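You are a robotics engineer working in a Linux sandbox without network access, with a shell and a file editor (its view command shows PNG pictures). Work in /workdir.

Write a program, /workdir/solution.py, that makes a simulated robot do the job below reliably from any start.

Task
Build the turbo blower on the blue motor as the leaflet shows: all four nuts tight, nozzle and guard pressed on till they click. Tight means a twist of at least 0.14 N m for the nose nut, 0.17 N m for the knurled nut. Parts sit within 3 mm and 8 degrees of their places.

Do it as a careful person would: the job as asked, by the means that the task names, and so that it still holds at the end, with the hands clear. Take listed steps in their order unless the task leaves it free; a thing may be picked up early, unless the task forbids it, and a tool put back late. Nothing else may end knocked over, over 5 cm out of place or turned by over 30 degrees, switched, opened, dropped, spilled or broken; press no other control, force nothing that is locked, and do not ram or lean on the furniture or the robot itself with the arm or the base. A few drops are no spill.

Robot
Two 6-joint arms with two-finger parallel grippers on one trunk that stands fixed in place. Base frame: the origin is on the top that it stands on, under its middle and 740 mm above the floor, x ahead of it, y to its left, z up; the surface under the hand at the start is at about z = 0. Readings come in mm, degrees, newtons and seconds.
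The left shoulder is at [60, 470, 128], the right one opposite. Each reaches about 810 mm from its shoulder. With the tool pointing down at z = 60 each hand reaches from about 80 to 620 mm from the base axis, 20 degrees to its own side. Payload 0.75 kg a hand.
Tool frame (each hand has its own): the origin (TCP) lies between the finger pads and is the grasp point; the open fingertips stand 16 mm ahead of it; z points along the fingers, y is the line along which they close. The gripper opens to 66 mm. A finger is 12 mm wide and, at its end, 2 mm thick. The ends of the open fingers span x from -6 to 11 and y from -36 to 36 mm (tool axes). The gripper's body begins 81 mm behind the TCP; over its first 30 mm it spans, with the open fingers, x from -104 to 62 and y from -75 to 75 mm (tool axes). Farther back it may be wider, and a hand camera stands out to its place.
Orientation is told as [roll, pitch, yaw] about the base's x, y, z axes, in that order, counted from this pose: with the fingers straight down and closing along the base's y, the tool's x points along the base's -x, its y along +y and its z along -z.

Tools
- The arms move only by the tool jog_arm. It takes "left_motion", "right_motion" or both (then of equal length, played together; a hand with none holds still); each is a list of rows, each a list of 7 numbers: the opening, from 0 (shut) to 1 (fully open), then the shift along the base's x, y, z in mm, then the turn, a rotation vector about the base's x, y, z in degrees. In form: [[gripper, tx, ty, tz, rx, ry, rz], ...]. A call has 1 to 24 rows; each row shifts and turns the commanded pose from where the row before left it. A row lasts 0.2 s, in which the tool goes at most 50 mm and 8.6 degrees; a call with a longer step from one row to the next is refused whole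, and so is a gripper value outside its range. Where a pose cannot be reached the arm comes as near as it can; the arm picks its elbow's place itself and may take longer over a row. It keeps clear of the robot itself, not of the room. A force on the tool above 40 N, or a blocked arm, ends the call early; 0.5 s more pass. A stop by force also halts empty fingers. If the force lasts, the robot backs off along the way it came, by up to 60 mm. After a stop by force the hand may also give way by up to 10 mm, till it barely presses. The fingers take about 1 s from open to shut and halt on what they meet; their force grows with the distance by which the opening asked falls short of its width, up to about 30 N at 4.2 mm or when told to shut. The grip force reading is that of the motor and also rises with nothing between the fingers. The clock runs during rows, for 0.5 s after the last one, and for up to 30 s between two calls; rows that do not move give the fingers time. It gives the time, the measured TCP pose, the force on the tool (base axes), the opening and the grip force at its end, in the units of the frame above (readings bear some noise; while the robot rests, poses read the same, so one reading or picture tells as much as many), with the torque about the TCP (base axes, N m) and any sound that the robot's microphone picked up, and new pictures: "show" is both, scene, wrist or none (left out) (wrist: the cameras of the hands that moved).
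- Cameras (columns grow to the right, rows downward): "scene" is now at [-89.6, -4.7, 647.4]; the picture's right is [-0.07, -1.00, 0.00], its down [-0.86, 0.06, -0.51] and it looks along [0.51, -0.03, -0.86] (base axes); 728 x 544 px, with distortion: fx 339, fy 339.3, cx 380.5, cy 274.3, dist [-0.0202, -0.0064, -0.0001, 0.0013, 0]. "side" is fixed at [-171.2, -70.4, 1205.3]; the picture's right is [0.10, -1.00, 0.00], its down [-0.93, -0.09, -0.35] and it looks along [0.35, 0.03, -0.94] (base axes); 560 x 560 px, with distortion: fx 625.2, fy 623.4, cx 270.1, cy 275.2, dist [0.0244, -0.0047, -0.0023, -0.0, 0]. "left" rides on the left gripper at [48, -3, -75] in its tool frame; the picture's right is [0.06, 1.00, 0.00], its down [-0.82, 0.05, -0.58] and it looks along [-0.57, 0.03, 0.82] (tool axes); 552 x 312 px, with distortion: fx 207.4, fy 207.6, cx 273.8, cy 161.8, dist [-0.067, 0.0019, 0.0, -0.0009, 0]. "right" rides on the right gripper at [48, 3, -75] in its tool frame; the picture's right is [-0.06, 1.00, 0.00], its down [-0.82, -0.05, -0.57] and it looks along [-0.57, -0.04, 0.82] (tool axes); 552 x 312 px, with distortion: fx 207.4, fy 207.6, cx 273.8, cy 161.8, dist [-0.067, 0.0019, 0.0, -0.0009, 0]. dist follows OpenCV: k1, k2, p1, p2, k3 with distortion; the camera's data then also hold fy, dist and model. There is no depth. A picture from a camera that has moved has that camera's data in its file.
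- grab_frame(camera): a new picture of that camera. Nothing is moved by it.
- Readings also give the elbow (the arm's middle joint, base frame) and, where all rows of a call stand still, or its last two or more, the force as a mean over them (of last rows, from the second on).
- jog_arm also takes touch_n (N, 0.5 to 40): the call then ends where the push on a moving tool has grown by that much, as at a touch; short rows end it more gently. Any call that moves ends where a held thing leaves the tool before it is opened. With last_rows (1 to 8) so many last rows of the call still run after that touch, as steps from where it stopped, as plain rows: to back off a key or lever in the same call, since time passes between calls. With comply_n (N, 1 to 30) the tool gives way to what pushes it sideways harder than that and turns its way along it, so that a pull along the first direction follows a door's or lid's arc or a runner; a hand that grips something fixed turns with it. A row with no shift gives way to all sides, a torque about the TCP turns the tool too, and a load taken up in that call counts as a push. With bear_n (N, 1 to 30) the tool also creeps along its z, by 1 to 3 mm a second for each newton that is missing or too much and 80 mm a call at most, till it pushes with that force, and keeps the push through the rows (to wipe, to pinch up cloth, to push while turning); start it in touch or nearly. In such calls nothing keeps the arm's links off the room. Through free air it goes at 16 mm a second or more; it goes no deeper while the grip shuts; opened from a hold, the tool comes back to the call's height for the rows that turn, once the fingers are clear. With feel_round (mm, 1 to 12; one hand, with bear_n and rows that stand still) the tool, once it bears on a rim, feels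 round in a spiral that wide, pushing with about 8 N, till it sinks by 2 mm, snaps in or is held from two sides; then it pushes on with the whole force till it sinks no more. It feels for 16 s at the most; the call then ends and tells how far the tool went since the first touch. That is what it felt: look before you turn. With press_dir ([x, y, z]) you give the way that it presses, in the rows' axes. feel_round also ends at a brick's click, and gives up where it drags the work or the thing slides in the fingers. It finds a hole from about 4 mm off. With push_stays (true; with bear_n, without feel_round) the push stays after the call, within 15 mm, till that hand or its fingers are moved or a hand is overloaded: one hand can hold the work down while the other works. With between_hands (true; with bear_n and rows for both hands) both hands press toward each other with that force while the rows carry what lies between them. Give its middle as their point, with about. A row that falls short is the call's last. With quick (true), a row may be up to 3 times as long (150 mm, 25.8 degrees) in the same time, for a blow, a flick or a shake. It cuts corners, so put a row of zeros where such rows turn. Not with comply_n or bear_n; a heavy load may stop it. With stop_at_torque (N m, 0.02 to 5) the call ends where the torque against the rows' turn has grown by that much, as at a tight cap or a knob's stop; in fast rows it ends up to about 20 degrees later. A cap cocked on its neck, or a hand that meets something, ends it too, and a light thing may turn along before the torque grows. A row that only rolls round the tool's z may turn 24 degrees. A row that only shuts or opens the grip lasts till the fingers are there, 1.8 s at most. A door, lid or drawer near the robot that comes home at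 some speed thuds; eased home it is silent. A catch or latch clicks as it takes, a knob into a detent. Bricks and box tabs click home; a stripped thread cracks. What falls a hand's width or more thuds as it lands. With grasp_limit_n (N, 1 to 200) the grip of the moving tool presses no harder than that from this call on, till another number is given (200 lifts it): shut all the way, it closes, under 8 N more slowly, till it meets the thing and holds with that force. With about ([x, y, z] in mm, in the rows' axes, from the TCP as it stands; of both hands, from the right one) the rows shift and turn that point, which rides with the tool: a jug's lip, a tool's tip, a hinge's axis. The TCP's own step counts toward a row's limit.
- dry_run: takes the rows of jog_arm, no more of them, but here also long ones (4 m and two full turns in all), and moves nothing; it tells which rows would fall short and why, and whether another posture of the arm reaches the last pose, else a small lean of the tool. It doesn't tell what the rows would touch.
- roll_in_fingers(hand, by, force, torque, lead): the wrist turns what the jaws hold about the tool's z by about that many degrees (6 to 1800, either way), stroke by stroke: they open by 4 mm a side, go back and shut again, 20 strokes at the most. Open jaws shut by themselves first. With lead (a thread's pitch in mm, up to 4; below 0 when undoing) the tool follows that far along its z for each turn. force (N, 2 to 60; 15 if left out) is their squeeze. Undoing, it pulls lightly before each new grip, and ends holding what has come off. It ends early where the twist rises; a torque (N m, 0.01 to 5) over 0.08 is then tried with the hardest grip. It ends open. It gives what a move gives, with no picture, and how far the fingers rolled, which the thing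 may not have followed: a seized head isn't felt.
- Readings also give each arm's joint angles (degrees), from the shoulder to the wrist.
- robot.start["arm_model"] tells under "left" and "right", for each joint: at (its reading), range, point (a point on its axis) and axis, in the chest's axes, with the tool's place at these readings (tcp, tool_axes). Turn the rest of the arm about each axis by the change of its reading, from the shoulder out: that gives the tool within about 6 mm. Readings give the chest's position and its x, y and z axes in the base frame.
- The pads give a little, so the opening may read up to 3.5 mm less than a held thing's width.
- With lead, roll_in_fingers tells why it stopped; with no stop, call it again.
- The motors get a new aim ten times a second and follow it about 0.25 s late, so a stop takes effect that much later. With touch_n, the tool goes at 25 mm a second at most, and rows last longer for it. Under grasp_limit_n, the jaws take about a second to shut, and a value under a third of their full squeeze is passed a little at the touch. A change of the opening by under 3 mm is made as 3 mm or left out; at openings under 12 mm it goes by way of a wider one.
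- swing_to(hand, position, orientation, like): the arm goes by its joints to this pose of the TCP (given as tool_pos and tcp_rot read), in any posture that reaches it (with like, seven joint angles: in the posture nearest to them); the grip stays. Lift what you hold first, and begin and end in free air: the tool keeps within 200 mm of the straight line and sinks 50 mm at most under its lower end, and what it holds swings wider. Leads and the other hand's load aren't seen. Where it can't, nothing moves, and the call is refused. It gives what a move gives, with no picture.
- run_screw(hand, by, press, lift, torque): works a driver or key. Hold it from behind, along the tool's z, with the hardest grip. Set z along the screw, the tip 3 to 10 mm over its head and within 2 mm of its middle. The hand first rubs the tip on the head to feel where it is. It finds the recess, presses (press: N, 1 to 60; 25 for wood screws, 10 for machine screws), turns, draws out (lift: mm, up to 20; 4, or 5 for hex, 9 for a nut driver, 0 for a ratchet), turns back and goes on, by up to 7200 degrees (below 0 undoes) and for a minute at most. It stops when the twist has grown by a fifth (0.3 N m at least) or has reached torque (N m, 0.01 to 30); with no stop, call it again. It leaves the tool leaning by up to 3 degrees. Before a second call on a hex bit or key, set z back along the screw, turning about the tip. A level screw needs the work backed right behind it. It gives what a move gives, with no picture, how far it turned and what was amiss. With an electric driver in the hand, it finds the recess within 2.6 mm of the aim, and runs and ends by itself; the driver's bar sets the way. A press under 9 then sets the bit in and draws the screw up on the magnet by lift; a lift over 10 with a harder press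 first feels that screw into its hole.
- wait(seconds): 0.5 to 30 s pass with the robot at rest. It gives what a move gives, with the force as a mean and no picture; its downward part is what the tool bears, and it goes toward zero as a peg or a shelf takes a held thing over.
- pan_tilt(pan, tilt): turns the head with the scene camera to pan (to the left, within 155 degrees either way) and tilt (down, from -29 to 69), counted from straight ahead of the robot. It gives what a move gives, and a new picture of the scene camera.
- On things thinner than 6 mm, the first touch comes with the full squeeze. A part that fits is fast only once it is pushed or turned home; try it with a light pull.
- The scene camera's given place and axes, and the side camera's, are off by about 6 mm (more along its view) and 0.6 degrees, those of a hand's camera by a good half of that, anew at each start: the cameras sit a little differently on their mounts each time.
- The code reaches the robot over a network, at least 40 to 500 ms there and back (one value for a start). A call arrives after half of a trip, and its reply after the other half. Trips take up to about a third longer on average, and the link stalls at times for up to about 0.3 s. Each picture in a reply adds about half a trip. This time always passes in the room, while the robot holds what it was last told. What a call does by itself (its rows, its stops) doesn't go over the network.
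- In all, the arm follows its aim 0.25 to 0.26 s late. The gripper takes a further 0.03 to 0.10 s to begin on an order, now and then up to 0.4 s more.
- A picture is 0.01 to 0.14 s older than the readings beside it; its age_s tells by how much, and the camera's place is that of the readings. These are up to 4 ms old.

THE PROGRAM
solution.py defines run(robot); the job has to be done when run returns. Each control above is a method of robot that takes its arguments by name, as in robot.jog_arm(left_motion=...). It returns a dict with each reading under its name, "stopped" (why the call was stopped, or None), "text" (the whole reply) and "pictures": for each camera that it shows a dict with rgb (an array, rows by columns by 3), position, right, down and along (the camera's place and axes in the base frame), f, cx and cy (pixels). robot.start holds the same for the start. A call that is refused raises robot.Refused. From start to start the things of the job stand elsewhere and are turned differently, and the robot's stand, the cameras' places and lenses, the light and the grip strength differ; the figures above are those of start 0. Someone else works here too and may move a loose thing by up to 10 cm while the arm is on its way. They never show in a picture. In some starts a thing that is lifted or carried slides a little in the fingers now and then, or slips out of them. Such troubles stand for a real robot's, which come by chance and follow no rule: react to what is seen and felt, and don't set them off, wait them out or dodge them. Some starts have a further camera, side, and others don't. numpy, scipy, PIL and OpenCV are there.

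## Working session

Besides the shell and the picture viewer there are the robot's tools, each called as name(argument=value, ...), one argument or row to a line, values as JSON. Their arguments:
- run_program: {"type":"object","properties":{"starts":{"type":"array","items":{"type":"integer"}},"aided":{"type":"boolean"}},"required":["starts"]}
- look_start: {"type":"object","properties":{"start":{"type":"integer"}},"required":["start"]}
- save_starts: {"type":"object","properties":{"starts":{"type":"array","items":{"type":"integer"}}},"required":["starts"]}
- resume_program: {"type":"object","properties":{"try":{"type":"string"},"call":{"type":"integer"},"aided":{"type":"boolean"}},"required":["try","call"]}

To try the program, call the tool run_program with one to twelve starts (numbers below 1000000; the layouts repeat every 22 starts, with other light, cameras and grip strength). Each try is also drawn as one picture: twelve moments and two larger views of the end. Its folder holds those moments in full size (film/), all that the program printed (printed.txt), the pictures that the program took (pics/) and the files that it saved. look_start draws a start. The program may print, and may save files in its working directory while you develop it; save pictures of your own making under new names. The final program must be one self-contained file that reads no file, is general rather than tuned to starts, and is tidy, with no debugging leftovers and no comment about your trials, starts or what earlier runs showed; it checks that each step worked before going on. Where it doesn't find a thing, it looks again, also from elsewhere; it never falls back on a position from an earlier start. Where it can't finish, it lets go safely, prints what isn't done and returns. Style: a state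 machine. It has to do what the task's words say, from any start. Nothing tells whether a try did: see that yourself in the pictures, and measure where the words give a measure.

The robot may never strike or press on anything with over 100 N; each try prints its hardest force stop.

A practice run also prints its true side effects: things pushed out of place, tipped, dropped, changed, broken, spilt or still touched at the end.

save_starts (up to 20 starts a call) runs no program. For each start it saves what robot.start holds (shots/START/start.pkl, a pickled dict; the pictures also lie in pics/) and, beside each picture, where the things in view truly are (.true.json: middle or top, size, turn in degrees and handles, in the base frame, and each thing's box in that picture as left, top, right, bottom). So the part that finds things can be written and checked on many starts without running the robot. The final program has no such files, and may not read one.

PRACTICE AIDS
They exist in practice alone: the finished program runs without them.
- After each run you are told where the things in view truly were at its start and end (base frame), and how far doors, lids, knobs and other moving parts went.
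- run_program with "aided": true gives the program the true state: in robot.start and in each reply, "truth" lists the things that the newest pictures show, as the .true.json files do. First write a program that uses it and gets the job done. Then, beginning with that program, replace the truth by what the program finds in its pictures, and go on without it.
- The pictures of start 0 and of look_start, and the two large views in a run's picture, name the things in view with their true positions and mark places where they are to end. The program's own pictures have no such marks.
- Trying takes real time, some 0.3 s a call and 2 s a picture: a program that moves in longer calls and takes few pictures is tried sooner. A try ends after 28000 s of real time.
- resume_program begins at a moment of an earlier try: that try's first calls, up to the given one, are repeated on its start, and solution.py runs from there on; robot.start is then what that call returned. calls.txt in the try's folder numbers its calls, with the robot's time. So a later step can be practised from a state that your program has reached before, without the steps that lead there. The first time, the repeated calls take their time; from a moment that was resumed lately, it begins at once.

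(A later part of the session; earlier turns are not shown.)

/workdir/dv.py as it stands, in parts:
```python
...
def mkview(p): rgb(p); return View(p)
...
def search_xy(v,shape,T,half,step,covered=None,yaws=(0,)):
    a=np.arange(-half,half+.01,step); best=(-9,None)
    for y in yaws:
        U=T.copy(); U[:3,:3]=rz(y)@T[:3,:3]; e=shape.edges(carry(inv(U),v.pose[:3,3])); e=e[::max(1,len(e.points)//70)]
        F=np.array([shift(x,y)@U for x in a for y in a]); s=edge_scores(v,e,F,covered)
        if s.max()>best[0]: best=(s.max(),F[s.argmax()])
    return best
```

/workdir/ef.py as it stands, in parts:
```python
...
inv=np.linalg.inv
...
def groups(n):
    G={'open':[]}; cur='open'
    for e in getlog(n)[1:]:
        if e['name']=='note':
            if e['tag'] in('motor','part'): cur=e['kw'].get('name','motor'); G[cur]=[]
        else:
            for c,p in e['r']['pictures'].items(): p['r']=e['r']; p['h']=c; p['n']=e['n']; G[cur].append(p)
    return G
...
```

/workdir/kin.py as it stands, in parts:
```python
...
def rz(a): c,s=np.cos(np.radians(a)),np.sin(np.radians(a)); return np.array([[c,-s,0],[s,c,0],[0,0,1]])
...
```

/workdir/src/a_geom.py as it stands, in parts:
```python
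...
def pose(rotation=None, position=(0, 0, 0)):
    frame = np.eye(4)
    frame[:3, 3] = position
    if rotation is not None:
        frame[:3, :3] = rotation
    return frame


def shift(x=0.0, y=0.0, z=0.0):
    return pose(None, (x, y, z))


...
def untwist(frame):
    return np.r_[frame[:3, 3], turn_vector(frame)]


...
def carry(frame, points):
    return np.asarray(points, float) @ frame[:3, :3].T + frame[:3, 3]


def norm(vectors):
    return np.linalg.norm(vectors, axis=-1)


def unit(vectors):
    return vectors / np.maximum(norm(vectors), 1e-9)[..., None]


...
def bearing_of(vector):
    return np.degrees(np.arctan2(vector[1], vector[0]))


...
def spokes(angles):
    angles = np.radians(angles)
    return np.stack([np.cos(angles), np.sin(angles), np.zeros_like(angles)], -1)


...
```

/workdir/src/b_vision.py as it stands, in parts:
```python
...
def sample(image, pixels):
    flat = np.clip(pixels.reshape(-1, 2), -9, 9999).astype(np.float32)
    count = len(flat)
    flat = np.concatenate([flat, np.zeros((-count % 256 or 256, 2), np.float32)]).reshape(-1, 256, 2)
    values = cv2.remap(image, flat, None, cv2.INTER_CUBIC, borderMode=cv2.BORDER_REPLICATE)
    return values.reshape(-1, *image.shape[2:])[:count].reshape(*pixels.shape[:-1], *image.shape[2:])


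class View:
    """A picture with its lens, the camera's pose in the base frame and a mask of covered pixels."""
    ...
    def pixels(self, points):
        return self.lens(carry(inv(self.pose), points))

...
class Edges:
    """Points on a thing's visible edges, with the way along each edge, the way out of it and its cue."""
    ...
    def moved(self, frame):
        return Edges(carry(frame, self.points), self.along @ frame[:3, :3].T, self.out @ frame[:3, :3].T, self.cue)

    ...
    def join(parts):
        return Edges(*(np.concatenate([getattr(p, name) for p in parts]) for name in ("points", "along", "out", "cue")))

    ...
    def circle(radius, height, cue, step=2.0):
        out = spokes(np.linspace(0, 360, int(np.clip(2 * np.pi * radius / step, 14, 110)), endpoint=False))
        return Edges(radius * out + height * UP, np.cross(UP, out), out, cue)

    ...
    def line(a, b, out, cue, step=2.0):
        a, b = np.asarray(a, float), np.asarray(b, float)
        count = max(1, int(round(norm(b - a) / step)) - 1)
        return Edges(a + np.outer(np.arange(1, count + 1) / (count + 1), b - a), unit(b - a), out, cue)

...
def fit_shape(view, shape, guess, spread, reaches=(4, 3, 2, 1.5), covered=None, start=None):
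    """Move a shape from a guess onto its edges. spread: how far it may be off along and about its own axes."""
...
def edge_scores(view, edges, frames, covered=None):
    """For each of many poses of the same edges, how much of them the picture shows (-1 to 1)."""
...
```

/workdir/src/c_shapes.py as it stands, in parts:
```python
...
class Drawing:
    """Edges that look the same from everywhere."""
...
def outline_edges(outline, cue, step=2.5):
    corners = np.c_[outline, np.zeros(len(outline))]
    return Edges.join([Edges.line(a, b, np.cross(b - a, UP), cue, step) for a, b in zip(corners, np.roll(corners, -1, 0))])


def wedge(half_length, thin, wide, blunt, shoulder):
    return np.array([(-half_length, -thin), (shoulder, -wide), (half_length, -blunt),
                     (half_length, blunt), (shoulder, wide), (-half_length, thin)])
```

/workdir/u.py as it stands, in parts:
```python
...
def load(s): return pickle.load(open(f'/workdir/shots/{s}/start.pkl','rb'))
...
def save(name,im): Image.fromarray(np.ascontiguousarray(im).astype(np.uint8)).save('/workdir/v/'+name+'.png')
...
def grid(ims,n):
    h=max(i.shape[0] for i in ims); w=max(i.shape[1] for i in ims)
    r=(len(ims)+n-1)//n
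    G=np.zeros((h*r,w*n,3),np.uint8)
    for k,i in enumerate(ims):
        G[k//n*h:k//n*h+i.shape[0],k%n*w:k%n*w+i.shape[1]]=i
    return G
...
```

View /workdir/start0/pics/000_scene.png

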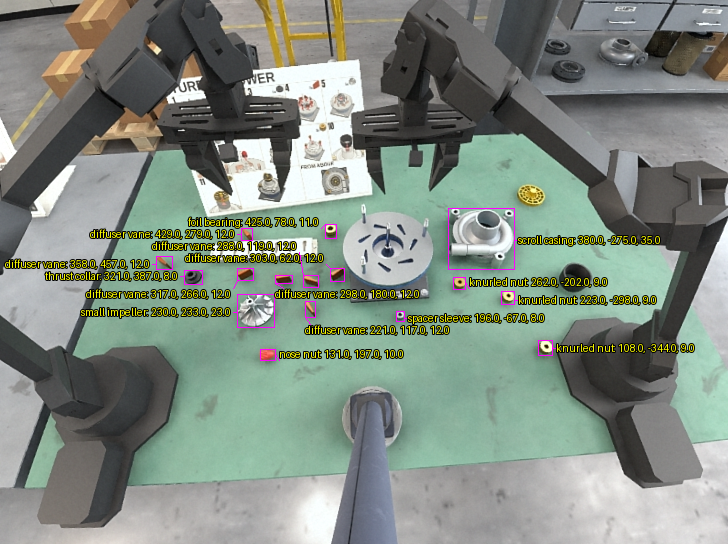

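View /workdir/start0/pics/000_side.png

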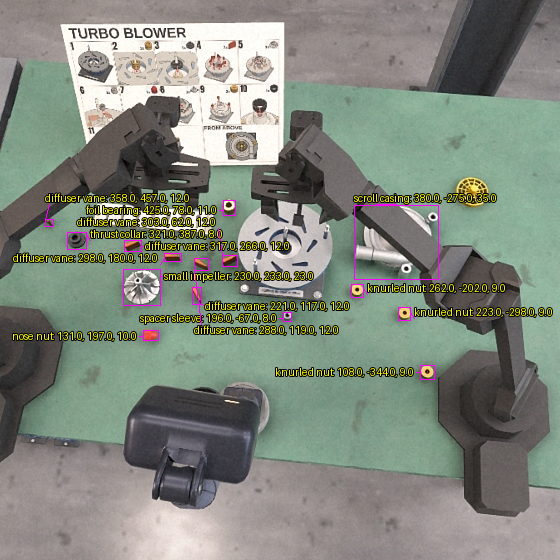

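```bash
cd /workdir; cat ef.py an3.py m1.py; python -c "
from ef import *
G=groups(6)
for k,v in G.items(): print(k,len(v))
"; cat start0/pics/000_right.json
```

```text
from u import *; from kin import *
from scipy.optimize import least_squares
from scipy import ndimage as ndi
np.set_printoptions(precision=2,suppress=True,linewidth=200)
def camT(p):
    R=cam_R(p); U,_,V=np.linalg.svd(R); return pose(U@V,p['position'])
def cproj(p,Y):
    x=Y[...,0]/Y[...,2]; y=Y[...,1]/Y[...,2]; r=x*x+y*y; k1,k2,p1,p2,k3=p['dist']; d=1+r*(k1+r*(k2+r*k3))
    return np.stack([p['cx']+p['f']*(x*d+2*p1*x*y+p2*(r+2*x*x)),p['cy']+p['fy']*(y*d+p1*(r+2*y*y)+2*p2*x*y)],-1)
def tp(T,X): return np.asarray(X,float)@T[:3,:3].T+T[:3,3]
inv=np.linalg.inv
def wproj(p,C,X): return cproj(p,tp(inv(C),X))
def rays(p,C,uv):
    n=cv2.undistortPoints(np.array(uv,float).reshape(-1,1,2),cam_K(p),np.array(p['dist'],float))[:,0]
    d=np.c_[n,np.ones(len(n))]@C[:3,:3].T; return d/np.linalg.norm(d,axis=1)[:,None]
def wback(p,C,uv,z):
    d=rays(p,C,uv); return C[:3,3]+d*((z-C[2,3])/d[:,2])[:,None]
def dT(x): return pose(fromvec(x[3:6]),x[:3])
def samp(im,uv):
    uv=uv.astype(np.float32); return cv2.remap(im,uv[...,0],uv[...,1],cv2.INTER_CUBIC,borderMode=cv2.BORDER_REPLICATE)
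def rect(p,C,z,c,half,res):
    a=np.arange(half,-half,-res); X,Y=np.meshgrid(c[0]+a,c[1]+a,indexing='ij')
    return samp(rgb(p),wproj(p,C,np.stack([X,Y,np.full(X.shape,z)],-1)))
def draw(im,uv,k,col=(255,0,0),r=1):
    for a in np.reshape(uv,(-1,2)):
        if np.all(np.abs(a)<5000): cv2.circle(im,(int(((a[0]+.5)*k-.5)*8),int(((a[1]+.5)*k-.5)*8)),int(r*8),col,-1,cv2.LINE_AA,3)
def search(ch,uv,n,R):
    t=np.arange(-R-1,R+1.01,.25); pr=samp(ch,uv[:,None]+n[:,None]*t[None,:,None])
    g=pr[:,8:]-pr[:,:-8]; t=t[4:-4]; i=np.clip(g.argmax(1),1,len(t)-2); k=np.arange(len(i))
    a,b,c=g[k,i-1],g[k,i],g[k,i+1]; o=np.clip(.5*(a-c)/np.minimum(a-2*b+c,-1e-6),-1,1)
    return t[i]+.25*o,np.where((i>1)&(i<len(t)-2),b,0)
def tri(obs):
    A=np.zeros((3,3)); b=np.zeros(3)
    for o,d in obs: M=np.eye(3)-np.outer(d,d); A+=M; b+=M@o
    return np.linalg.solve(A,b)
def gn(res,x,scale=.4,iters=4,eps=1e-3):
    x=np.array(x,float)
    for _ in range(iters):
        r=res(x); J=np.array([(res(x+eps*e)-r)/eps for e in np.eye(len(x))]).T
        w=1/(1+(r/scale)**2); x=x-np.linalg.solve(J.T@(J*w[:,None])+1e-4*np.eye(len(x)),J.T@(w*r))
    return x,res(x)
def groups(n):
    G={'open':[]}; cur='open'
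    for e in getlog(n)[1:]:
        if e['name']=='note':
            if e['tag'] in('motor','part'): cur=e['kw'].get('name','motor'); G[cur]=[]
        else:
            for c,p in e['r']['pictures'].items(): p['r']=e['r']; p['h']=c; p['n']=e['n']; G[cur].append(p)
    return G
def readT(p): return pose(rpy(p['r'][p['h']+'_tcp_rot']),p['r'][p['h']+'_tool_pos'])
def plot(series,name='a',W=700,H=260,n=3):
    ims=[]
    for title,Ys in series:
        im=np.full((H,W,3),255,np.uint8); Ys=[np.asarray(y,float) for y in Ys]; lo=min(np.nanmin(y) for y in Ys); hi=max(np.nanmax(y) for y in Ys)+1e-6
        st=10**np.floor(np.log10((hi-lo)/2)); st*=2 if (hi-lo)/st>12 else 1
        f=lambda v:int(H-10-(v-lo)/(hi-lo)*(H-30))
        for v in np.arange(np.ceil(lo/st)*st,hi,st): cv2.line(im,(0,f(v)),(W,f(v)),(220,220,220)); cv2.putText(im,'%g'%round(v,3),(0,f(v)),0,.35,(0,0,0))
        for y,c in zip(Ys,[(255,0,0),(0,160,0),(0,0,255),(255,150,150),(120,220,120),(150,150,255),(0,0,0)]):
            pts=np.array([[30+i*(W-40)/max(1,len(y)-1),f(v)] for i,v in enumerate(y)],np.int32); cv2.polylines(im,[pts],False,c,1,cv2.LINE_AA)
            for p in pts: cv2.circle(im,tuple(map(int,p)),2,c,-1)
        cv2.putText(im,title,(60,14),0,.5,(0,0,0)); ims.append(im)
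    save(name,grid(ims,n))
from ef import *
L=getlog(5); h='right'
E=[e for e in L[1:] if 'r' in e and h in e['r']['pictures']]
P=[e['r']['pictures'][h] for e in E]
med=np.median([rgb(p).astype(float).max(2) for p in P],0); mx=np.sort([rgb(p).astype(float).max(2) for p in P],0)[-3]
fm=ndi.binary_dilation(ndi.binary_opening(mx<95,iterations=2),iterations=4)
def poly_pts(V,step):
    X=[];N=[]
    for (a,b),n in zip(zip(V,np.roll(V,-1,0)),step):
        t=(np.arange(n)+1)/(n+1) if n<3 else np.linspace(.1,.9,n); d=(b-a)/np.linalg.norm(b-a)
        X+=list(a+t[:,None]*(b-a)); N+=[[d[1],-d[0]]]*n
    return np.array(X),np.array(N)
def model(g):
    r,ph,an,Lh,w0,w1,w2,xs,rh=g; ph=11; xs=13; w2=3.2
    V=np.array([[-Lh,-w0],[xs,-w1],[Lh,-w2],[Lh,w2],[xs,w1],[-Lh,w0]])
    X,N=poly_pts(V,[8,1,1,1,8,1]); XX=[];NN=[]
    for k in range(7):
        R=rz(ph+k*360/7)[:2,:2]; A=rz(an)[:2,:2]
        XX.append((X@A.T+[r,0])@R.T); NN.append(N@A.T@R.T)
    a=np.radians(np.arange(0,360,4)); c=np.c_[np.cos(a),np.sin(a)]
    XX+=[c*100,c[::2]*rh]; NN+=[-c,c[::2]]
    X=np.vstack(XX);N=np.vstack(NN); return np.c_[X,0*X[:,0]],np.c_[N,0*X[:,0]]
g=np.array([56,11,61,16.5,2,5,3,13,34.])
M0=pose(None,(313,-46,62))
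C=[inv(M0)@camT(p) for p in P]
def lin(p): return (rgb(p)/255.).astype(np.float32)
ch=[lin(p)[...,0].copy() for p in P]
# coarse
X,N=model(g)
for i,p in enumerate(P):
    best=[]
    for dx in range(-14,15,1):
        for dy in range(-14,15,1):
            Y=X+[dx,dy,0]; a=wproj(p,C[i],Y+2*N); b=wproj(p,C[i],Y-2*N)
            best.append((np.clip(samp(ch[i],a[None])-samp(ch[i],b[None]),-.2,.2).sum(),dx,dy))
    _,dx,dy=max(best); C[i]=pose(None,(-dx,-dy,0))@C[i]
for it,R in enumerate([5,4,3,3,2,2,2,2]):
    X,N=model(g); obs=[]
    for i,p in enumerate(P):
        uv=wproj(p,C[i],X); t=wproj(p,C[i],X+.1*np.cross([0,0,1],N))-uv; n=np.c_[t[:,1],-t[:,0]]; n/=np.linalg.norm(n,axis=1)[:,None]
        n*=np.sign(((wproj(p,C[i],X+.1*N)-uv)*n).sum(1))[:,None]
        o,s=search(ch[i],uv,n,R); ok=(s>.07)&(uv[:,1]>3)&(uv[:,1]<308)&(samp(fm.astype(np.float32),uv[None])[0]<.1)
        obs.append((ok,(uv+o[:,None]*n)[ok],n[ok]))
    def res(x):
        X,_=model(x[:9] if it>1 else g)
        return np.concatenate([((wproj(p,dT(x[9+6*i:15+6*i])@C[i],X[obs[i][0]])-obs[i][1])*obs[i][2]).sum(1) for i,p in enumerate(P)])
    x,r=gn(res,np.r_[g,np.zeros(6*len(P))],scale=max(.3,R-2.5))
    g=x[:9]; C=[dT(x[9+6*i:15+6*i])@C[i] for i in range(len(P))]
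    print(g,np.median(abs(r)),len(r))
pickle.dump((g,C,fm),open('ba5.pkl','wb'))
for i,p in enumerate(P):
    T=pose(rpy(E[i]['r'][h+'_tcp_rot']),E[i]['r'][h+'_tool_pos']); Tt=C[i]@inv(camT(p))@T
    print(i,T[:3,3]-Tt[:3,3],'base',rotvec(Tt[:3,:3]@T[:3,:3].T),'tool',rotvec(T[:3,:3].T@Tt[:3,:3]),E[i]['r'][h+'_joint angles'])

Y={}
for name,X0 in dict(nut1=(262,-202,18),nut2=(223,-298,18),bear=(425,78,22),sleeve=(196,-67,15)).items():
    obs=[]
    for i,p in enumerate(P):
        c=np.array(X0)-(320,-52,64); d=tp(inv(C[i]),c); uv=cproj(p,d)
        if d[2]<0 or not(12<uv[0]<540 and 12<uv[1]<300) or fm[int(uv[1]),int(uv[0])]: continue
        im=rect(p,C[i],c[2],c[:2],20,.25).astype(float)[...,0]
        a=np.arange(-60,61)*.25; rr=np.hypot(*np.meshgrid(a,a)); ro,ri={'n':(12,4.5),'b':(13,6.5),'s':(8,4)}[name[0]]
        K=np.where(rr<ri,-1.5,np.where(rr<ro,1,np.where(rr<ro+2,-1,0))).astype(np.float32)
        sc=cv2.filter2D(im.astype(np.float32),-1,K-K.mean()*0); j=np.unravel_index(sc.argmax(),sc.shape)
        if sc.max()<3e5*(ro/12)**2 or min(j)<30 or max(j)>130: continue
        X=c+[20-j[0]*.25,20-j[1]*.25,0]; d=X-C[i][:3,3]; obs.append((C[i][:3,3],d/np.linalg.norm(d)))
    if len(obs)>1:
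        X=tri(obs); print(name,len(obs),X,np.array([np.linalg.norm(np.cross(X-o,d)) for o,d in obs])); Y[name]=(X0,X)
A=np.array([v[0] for v in Y.values()],float); B=np.array([v[1] for v in Y.values()])
x,r=gn(lambda x:(x[4]*B@rz(x[3]).T+x[:3]-A).ravel(),[320,-52,64,0,1],scale=3); print(x,x[4]*100,r)
from dv import *
G=groups(6); fm=pickle.load(open('ba5.pkl','rb'))[2]
mx=np.sort([rgb(p).astype(float).max(2) for k in('collar','vane','impeller','nose') for p in G[k]],0)[-3]
FM={'right':fm.astype(np.uint8),'left':ndi.binary_dilation(ndi.binary_opening(mx<105,iterations=2),iterations=3).astype(np.uint8)}
def ring(R,H,b,cue,top=BRIGHT): return Turned([(b,0),(R,0),(R,H),(b,H)],[(R,H,top),(R,0,cue),(b,H,DARK)],[(1,cue)])
MK={
 'nut':(lambda H,b,n,nr:Turned([(b,0),(nr,0),(nr,n),(11.8,n),(11.8,H),(b,H)],[(11.8,H,ANY),(11.8,n,BRASS),(nr,0,DARK),(b,H,DARK)],[(3,BRASS)]),[18,4,3,8],(223,-298,0)),
 'sleeve':(lambda H,b:ring(8,H,b,GREY),[15,4.2],(196,-67,0)),
 'collar':(lambda H,b,f,hr:Turned([(b,0),(18,0),(18,f),(hr,f),(hr,H),(b,H)],[(18,0,DARK),(18,f,ANY),(hr,H,ANY),(hr,f,ANY),(b,H,DARK)],[(1,DARK)]),[16,6.3,5,11],(321,387,0)),
 'bearing':(lambda b:ring(13,21.5,b,BRASS,ANY),[6.3],(425,78,0)),
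 'impeller':(lambda b,f,hr:Turned([(b,0),(36,0),(36,f),(hr,20),(hr,45),(b,45)],[(36,f,BRIGHT),(b,45,DARK)],[(3,ANY)]),[4.2,2.5,7],(230,233,0)),
 'guard':(lambda R,f,kr,H:Turned([(0,0),(R,0),(R,f),(kr,f),(kr,H),(0,H)],[(R,0,BRASS),(R,f,BRASS,1),(kr,H,ANY)],[(1,BRASS),(3,ANY)]),[33,11,7,25],(504,-431,0)),
 'nozzle':(lambda R,H,ri,f,rs,rb:Turned([(rb,0),(rs,0),(rs,f),(R-1,f),(R,H),(ri,H)],[(R,H,DARK,1),(ri,H,DARK),(R-1,f,DARK)],[(3,DARK)]),[29,42,26,10,22,19],(249,-445,0)),
 'vane':(lambda H,t,w:Prism(wedge(15,t,w,3,12.5),0,H,ORANGE),[24,1.4,4.4],(317,266,115)),
}
import sys
ims=[]
for name in sys.argv[1:]:
    mk,g,(x,y,yaw)=MK[name]; g=np.array(g,float); V=[]; T=[]
    for p in G[name][:6 if name!='sleeve' else 2]:
        v=mkview(p); v.covered=FM[p['h']]; s,U=search_xy(v,mk(*g),pose(rz(yaw),(x,y,0)),24,1.5,yaws=(0,180) if name=='vane' else (0,))
        f=fit_shape(v,mk(*g),U,[3,3,5,1,1,5]); V.append(v); T.append(f.pose)
    for R in (3,3,2,2,1.5):
        obs=[]
        for v,U in zip(V,T):
            tc=inv(v.pose)@U; eye=inv(tc)[:3,3]; e=mk(*g).edges(eye); at,n=e.in_picture(v,tc); o,f=find_steps(v,at,n,e.cue,R); ok=f&v.shows(at)
            obs.append((eye,(at+o[:,None]*n)[ok],n[ok],e.cue[ok],e.points[ok]))
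        from scipy.spatial import cKDTree
        def res(x):
            sh=mk(*x[:len(g)]); out=[]; off=x[-3:]
            for i,(v,U,(eye,uv,n,cue,P0)) in enumerate(zip(V,T,obs)):
                W=U@twist(x[len(g)+6*i:len(g)+6*i+6]); tc=inv(v.pose)@W; e=sh.edges(eye); j=cKDTree(e.points).query(P0)[1]
                d=e.points[j]-P0; d-=(d*e.along[j]).sum(1)[:,None]*e.along[j]
                out.append(((v.lens(carry(tc,P0+d))-uv)*n).sum(1)); out.append(.15*np.r_[(W[:3,3]-off-T[0][:3,3])/2,W[:2,2]*57/.6])
            return np.concatenate(out)
        x,r=gn(res,np.r_[g,np.zeros(6*len(V)+3)],scale=.6,iters=2,eps=.02); T=[U@twist(x[len(g)+6*i:len(g)+6*i+6]) for i,U in enumerate(T)]; g=x[:len(g)]
    print(name,g,np.median(abs(r)),np.array([U[:3,3] for U in T]).round(1).tolist())
    ims+=[fitsize(overlay(v,[(mk(*g),U)],6,6),360,360) for v,U in list(zip(V,T))[-3:]]
save('a',grid(ims,6))
open 7
motor 6
nut 6
casing 9
guard 5
nozzle 5
sleeve 9
collar 6
vane 9
impeller 5
nose 5
bearing 1
{"position": [232.8, -71.6, 372.9], "right": [0.0605, 0.9981, -0.0101], "down": [0.8198, -0.0439, 0.571], "along": [0.5695, -0.0429, -0.8209], "f": 207.4, "cx": 273.8, "cy": 161.8, "fy": 207.6, "dist": [-0.067, 0.0019, 0.0, -0.0009, 0], "model": "radial", "age_s": 0.085}
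```

```bash
cd /workdir; cat > t.py <<'E'
from dv import *
G=groups(6)
ims=[up(rgb(p)[::-1,::-1][0:312,90:470],2) for p in G['motor']]
save('a',grid(ims,3))
E
python t.py
```

```text
(no output)
```

View /workdir/v/a.png

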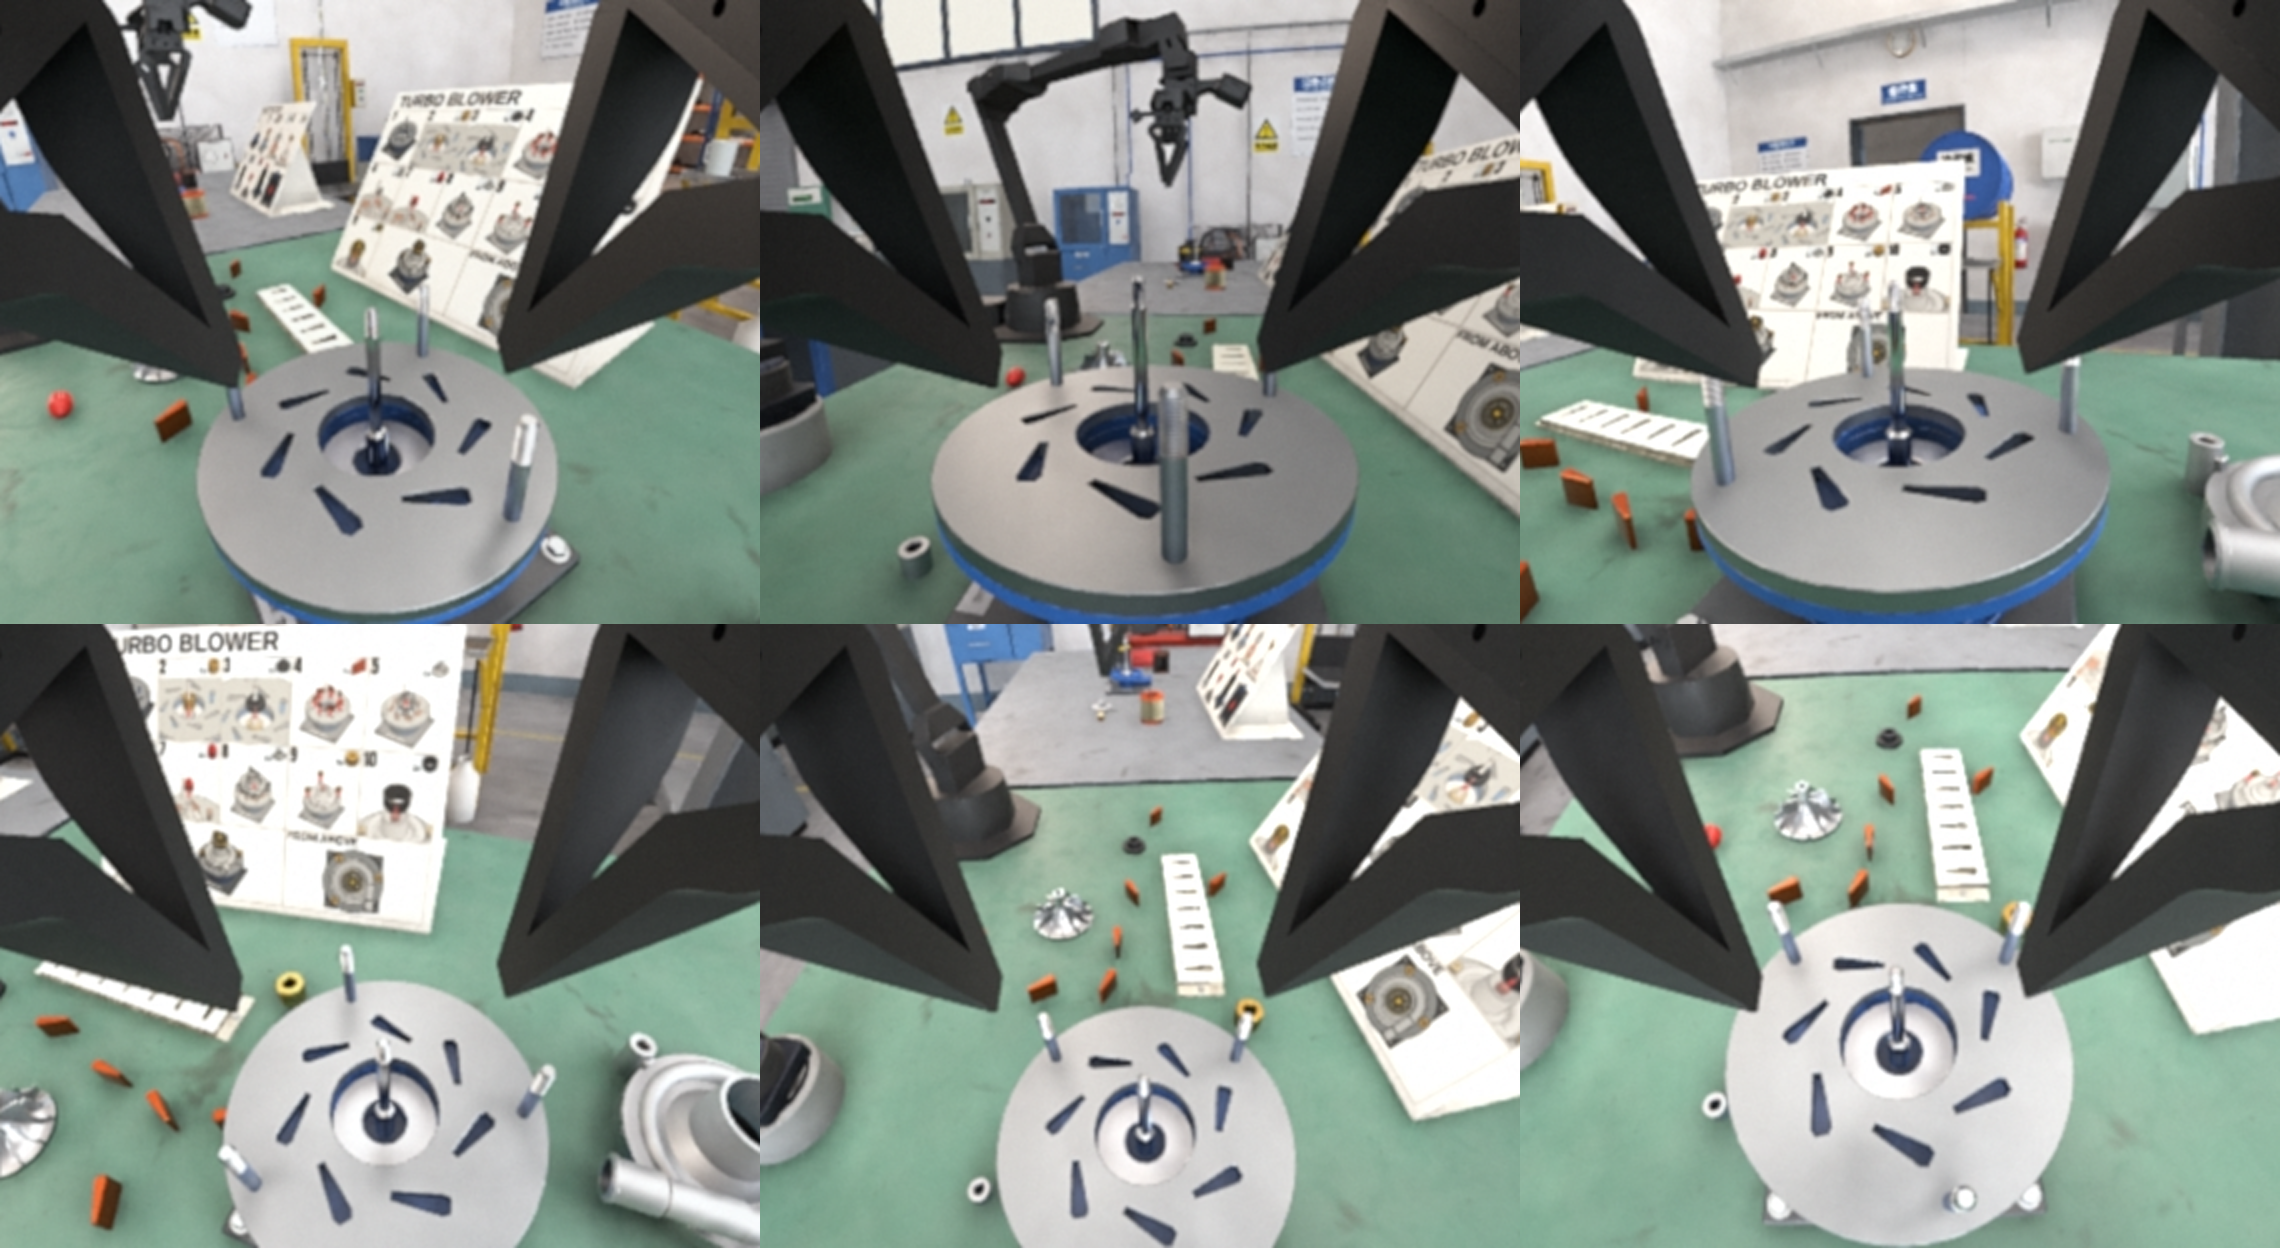

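```bash
cd /workdir; cat > t.py <<'E'
from dv import *
G=groups(6); g,_,fm=pickle.load(open('ba5.pkl','rb')); print(g, g*.925)
def plate(k=.925,ph=13):
    r,_,an,Lh,w0,w1,_,_,rh=g
    w=outline_edges(wedge(Lh*k,w0*k,w1*k,3.2*k,13*k),DARK,2.5)
    return Drawing(Edges.join([w.moved(pose(rz(ph+i*360/7))@pose(rz(an),(r*k,0,0))) for i in range(7)]+[Edges.circle(100*k,0,GREY,4),Edges.circle(rh*k,0,ANY,3)]))
P=plate(); V=[]
for p in G['motor']:
    v=mkview(p); v.covered=fm.astype(np.uint8)
    s,U=search_xy(v,P,shift(320,-50,85),20,2,yaws=(-4,-2,0,2,4)); f=fit_shape(v,P,U,[5,5,8,2,2,3],(5,4,3,2,1.5,1.5))
    print(round(s,2),untwist(f.pose),f.share,f.count); v.pose=inv(f.pose)@v.pose; V.append(v)
pickle.dump([v.pose for v in V],open('m6.pkl','wb'))
def vert(v,c,half,z0,z1,res=.2):
    d=unit((v.pose[:3,3]-np.r_[c,0])*[1,1,0]); t=np.cross(UP,d)
    A,Z=np.meshgrid(np.arange(-half,half,res),np.arange(z1,z0,-res)); X=np.r_[c,0]+A[...,None]*t+Z[...,None]*UP
    im=(np.clip(sample(v.colour,v.pixels(X)),0,1)*255).astype(np.uint8).copy()
    for z in range(int(z0),int(z1)):
        if z%10==0: y=int((z1-z)/res); cv2.line(im,(0,y),(25,y),(255,0,0)); cv2.putText(im,str(z),(0,y-2),0,.4,(255,255,0)); cv2.line(im,(im.shape[1]-25,y),(im.shape[1],y),(255,0,0))
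    for a in(-4,0,4): x=int((a+half)/res); im[::6,x]=(255,0,0)
    return im
ims=[vert(v,(0,0),20,-50,90) for v in V[:4]]
for b in(36,139,-76): ims+=[vert(v,80*spokes(b)[:2],20,-50,90) for v in V[:3]]
save('a',grid(ims,7))
E
python t.py
```

```text
[56.04 11.   60.02 16.47  2.    5.31  3.   13.   34.3 ] [51.83 10.18 55.51 15.24  1.85  4.91  2.78 12.03 31.73]
0.61 [320.99 -50.91  78.82   0.02   1.3   -1.8 ] 0.9215116279069767 317
0.7 [317.19 -47.33  82.82  -0.17   1.91  -1.12] 0.8866279069767442 305
0.6 [325.59 -53.44  82.     0.63   0.56  -2.14] 0.8401162790697675 289
0.89 [321.09 -52.97  80.    -0.19   0.75  -2.05] 0.9339622641509434 297
0.9 [317.15 -51.98  79.91  -0.42   0.91  -1.98] 0.9490445859872612 298
0.74 [319.03 -51.95  79.76  -0.39   0.59  -2.05] 0.9171779141104295 299
```

View /workdir/v/a.png

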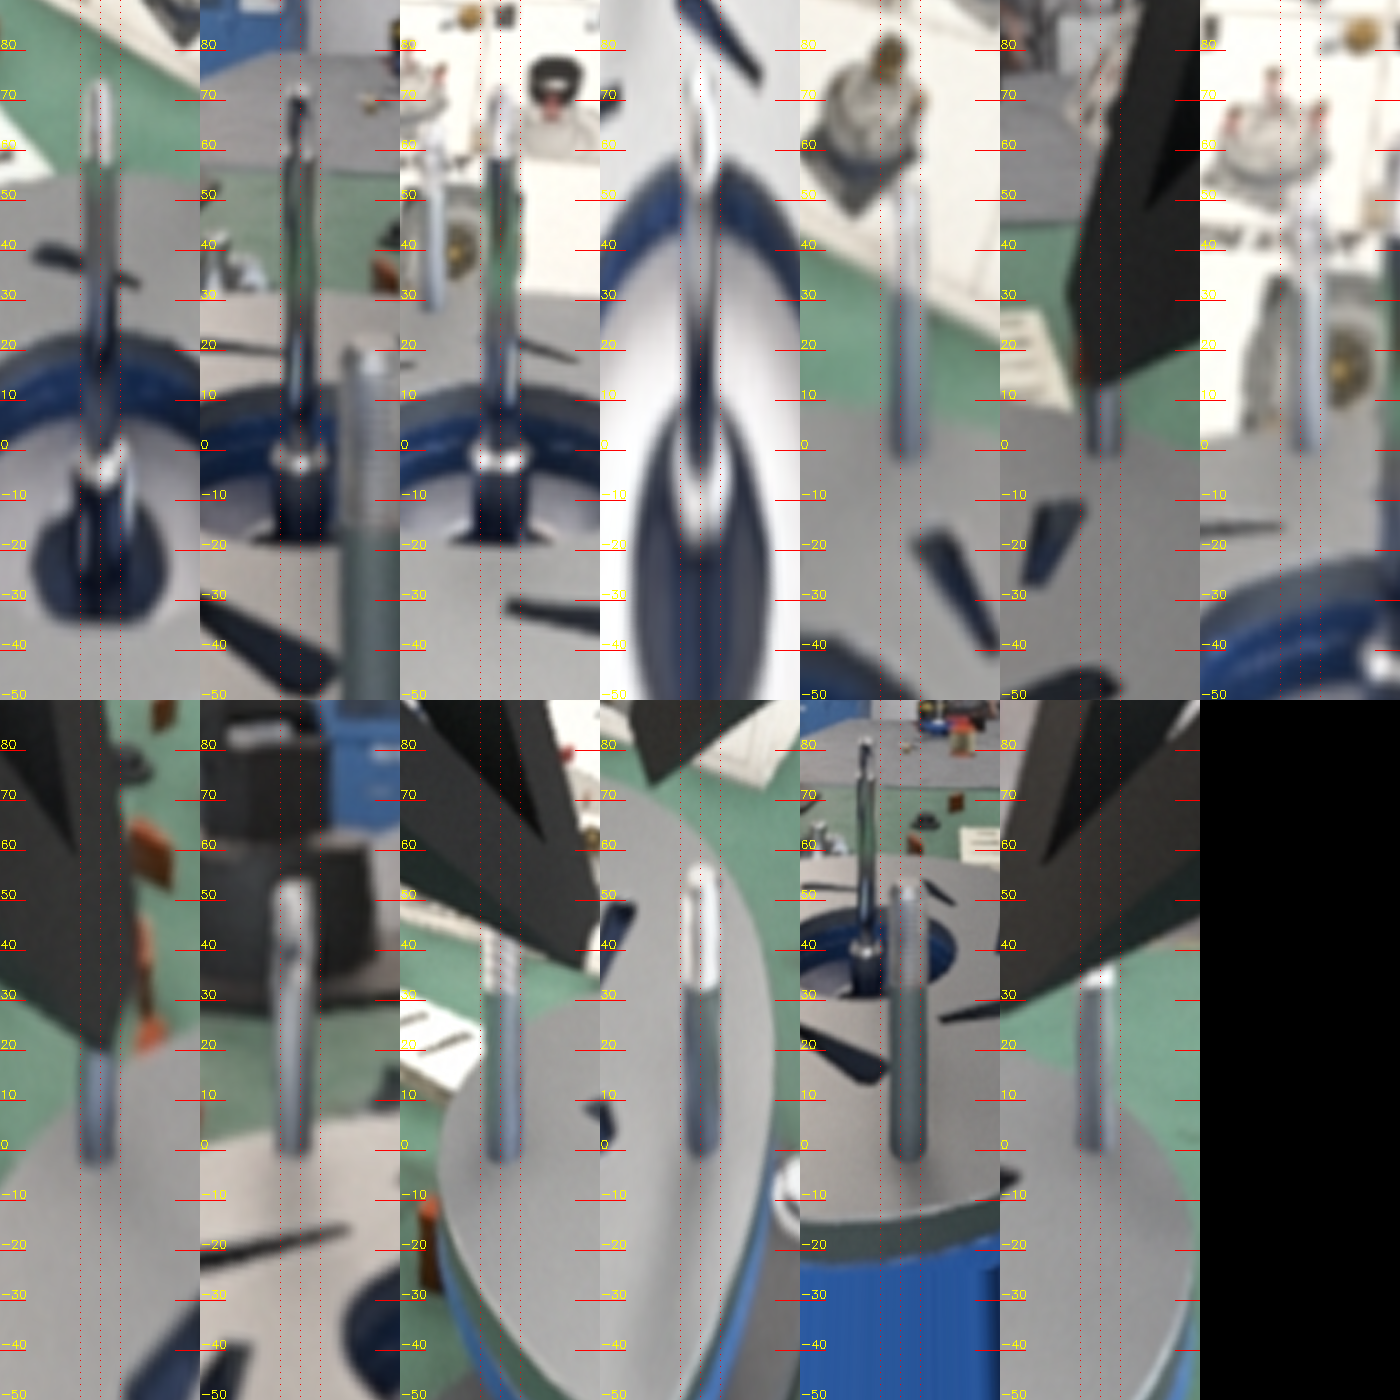

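```bash
cd /workdir; cat > t.py <<'E'
from dv import *
C=pickle.load(open('m6.pkl','rb'))
for b,offs in((36,(1.8,.6,2)),(139,(-.5,-1.3,.5)),(-76,(.3,1.5,-.3))):
    c=80*spokes(b); obs=[]
    for T,o in zip(C,offs):
        d=unit((T[:3,3]-c)*[1,1,0]); X=c+o*np.cross(UP,d); obs.append((X,unit((T[:3,3]-X)*[1,1,0])))
    obs.append((c,UP*0+unit(c))) if 0 else 0
    A=np.array([np.cross(UP,d)[:2] for X,d in obs]); y=np.array([np.cross(UP,d)[:2]@X[:2] for X,d in obs]); p=np.linalg.lstsq(A,y,rcond=None)[0]; print(norm(p),bearing_of(p),A@p-y)
g,_,fm=pickle.load(open('ba5.pkl','rb'))
w=outline_edges(wedge(15.25,1.85,4.9,3,12),DARK,2.5)
slots=Edges.join([w.moved(pose(rz(13+i*360/7))@pose(rz(60),(51.85,0,0))) for i in range(7)])
rim=Edges.join([Edges.circle(92.5,0,GREY,4),Edges.circle(31.7,0,ANY,3)])
P=Drawing(Edges.join([slots,rim])); ims=[]
import time
for s in range(40):
    v=View(load(s)['pictures']['scene']); t=time.time()
    F=np.array([shift(x,y,82) for x in np.arange(200,420,3) for y in np.arange(-180,180,3)])
    e=Edges.circle(92.5,0,GREY,12); sc=edge_scores(v,e,F); best=(-9,None)
    for i in np.argsort(-sc)[:12]:
        H=np.array([shift(dx,dy)@F[i]@pose(rz(a)) for a in np.arange(-25,26,3) for dx in(-2,0,2) for dy in (-2,0,2)]); s2=edge_scores(v,slots[::3],H)+sc[i]
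        if s2.max()>best[0]: best=(s2.max(),H[s2.argmax()])
    f=fit_shape(v,P,best[1],[5,5,6,.6,.6,3],(2,2,1.5))
    print(s,round(best[0],2),untwist(f.pose)[[0,1,2,5]].round(1),round(f.share,2),end=' | ' if s%2==0 else '\n')
    if s<22:
        a=np.arange(125,-125,-.9); X,Y=np.meshgrid(a,a,indexing='ij'); im=(np.clip(sample(v.colour,v.pixels(carry(shift(*f.pose[:3,3]),np.stack([X,Y,0*X],-1)))),0,1)*255).astype(np.uint8); ims.append(im)
print(time.time()-t)
save('a',grid(ims,6))
E
python t.py
```

```text
79.05697351821526 34.5787909912301 [-0.19  0.1   0.11]
79.56502470536621 140.19750044316933 [-0.06  0.04  0.03]
79.98487068194511 -74.98253844464033 [ 0.17 -0.1  -0.15]
0 1.93 [315.4 -45.7  80.1  -0.1] 0.95 | 1 1.75 [322.7 -51.3  91.9  -0. ] 0.94
2 1.5 [271.   54.8  96.6   0.5] 0.96 | 3 1.77 [323.2  60.4  84.    0.3] 0.95
4 1.64 [320.4   2.   97.5  -0.2] 0.9 | 5 1.78 [327.   -4.4  87.3   0.2] 0.96
6 1.91 [ 267.1 -104.9   84.2   -0.2] 0.96 | 7 1.82 [318.6 104.4  82.4  -0.4] 0.92
8 1.64 [318.1 -46.4  94.8  -0.2] 0.94 | 9 1.79 [311.4  53.   91.5   0.2] 0.93
10 1.84 [322.3 -99.3  84.1   0.4] 0.93 | 11 1.8 [317.3  55.9  77.   -0.2] 0.89
12 1.83 [320.6   3.2  88.    0.6] 0.96 | 13 1.9 [317.2   6.4  75.4   0.8] 0.95
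14 1.85 [319.6  50.2  91.9  -0.2] 0.93 | 15 1.77 [318.5 -42.7  87.3   0.1] 0.9
16 1.79 [321.1 -44.9  77.6  -0.1] 0.93 | 17 1.83 [273.4 -52.2  85.   -0.9] 0.93
18 1.72 [321.1  49.8  81.7  -0. ] 0.89 | 19 1.9 [319.3  56.5  87.2   0.3] 0.94
20 1.79 [321.1  49.8  89.2  -0.3] 0.93 | 21 1.84 [324.5  59.3  82.6  -0.2] 0.94
22 1.94 [316.6 -46.9  78.   -0.3] 0.96 | 23 1.95 [324.3 -52.9  84.3   0.3] 0.94
24 1.73 [277.7  45.9  89.7   0.1] 0.97 | 25 1.77 [320.   55.   91.3   0.1] 0.9
26 1.67 [320.9  -1.6  91.6  -0.4] 0.92 | 27 1.85 [314.3  14.4  84.4  -0.5] 0.94
28 1.91 [264.9 -94.9  88.1  -0.2] 0.96 | 29 1.76 [314.6  94.6  86.8   0. ] 0.88
30 1.61 [318.8 -52.8  98.3   0.4] 0.92 | 31 1.79 [316.   55.2  89.    0. ] 0.94
32 1.79 [ 325.4 -100.2   86.4   -0.3] 0.95 | 33 1.73 [319.3  47.5  86.9  -0.1] 0.91
34 1.79 [325.7   0.4  91.4   0.3] 0.91 | 35 1.81 [321.3  -6.8  90.4  -0.5] 0.92
36 1.83 [321.8  51.   88.1  -0.4] 0.9 | 37 1.82 [315.5 -47.5  80.3   0.4] 0.91
38 1.77 [319.4 -51.1  91.9  -0.4] 0.93 | 39 1.86 [278.3 -46.9  78.2  -0.2] 0.95
0.4083559513092041
```

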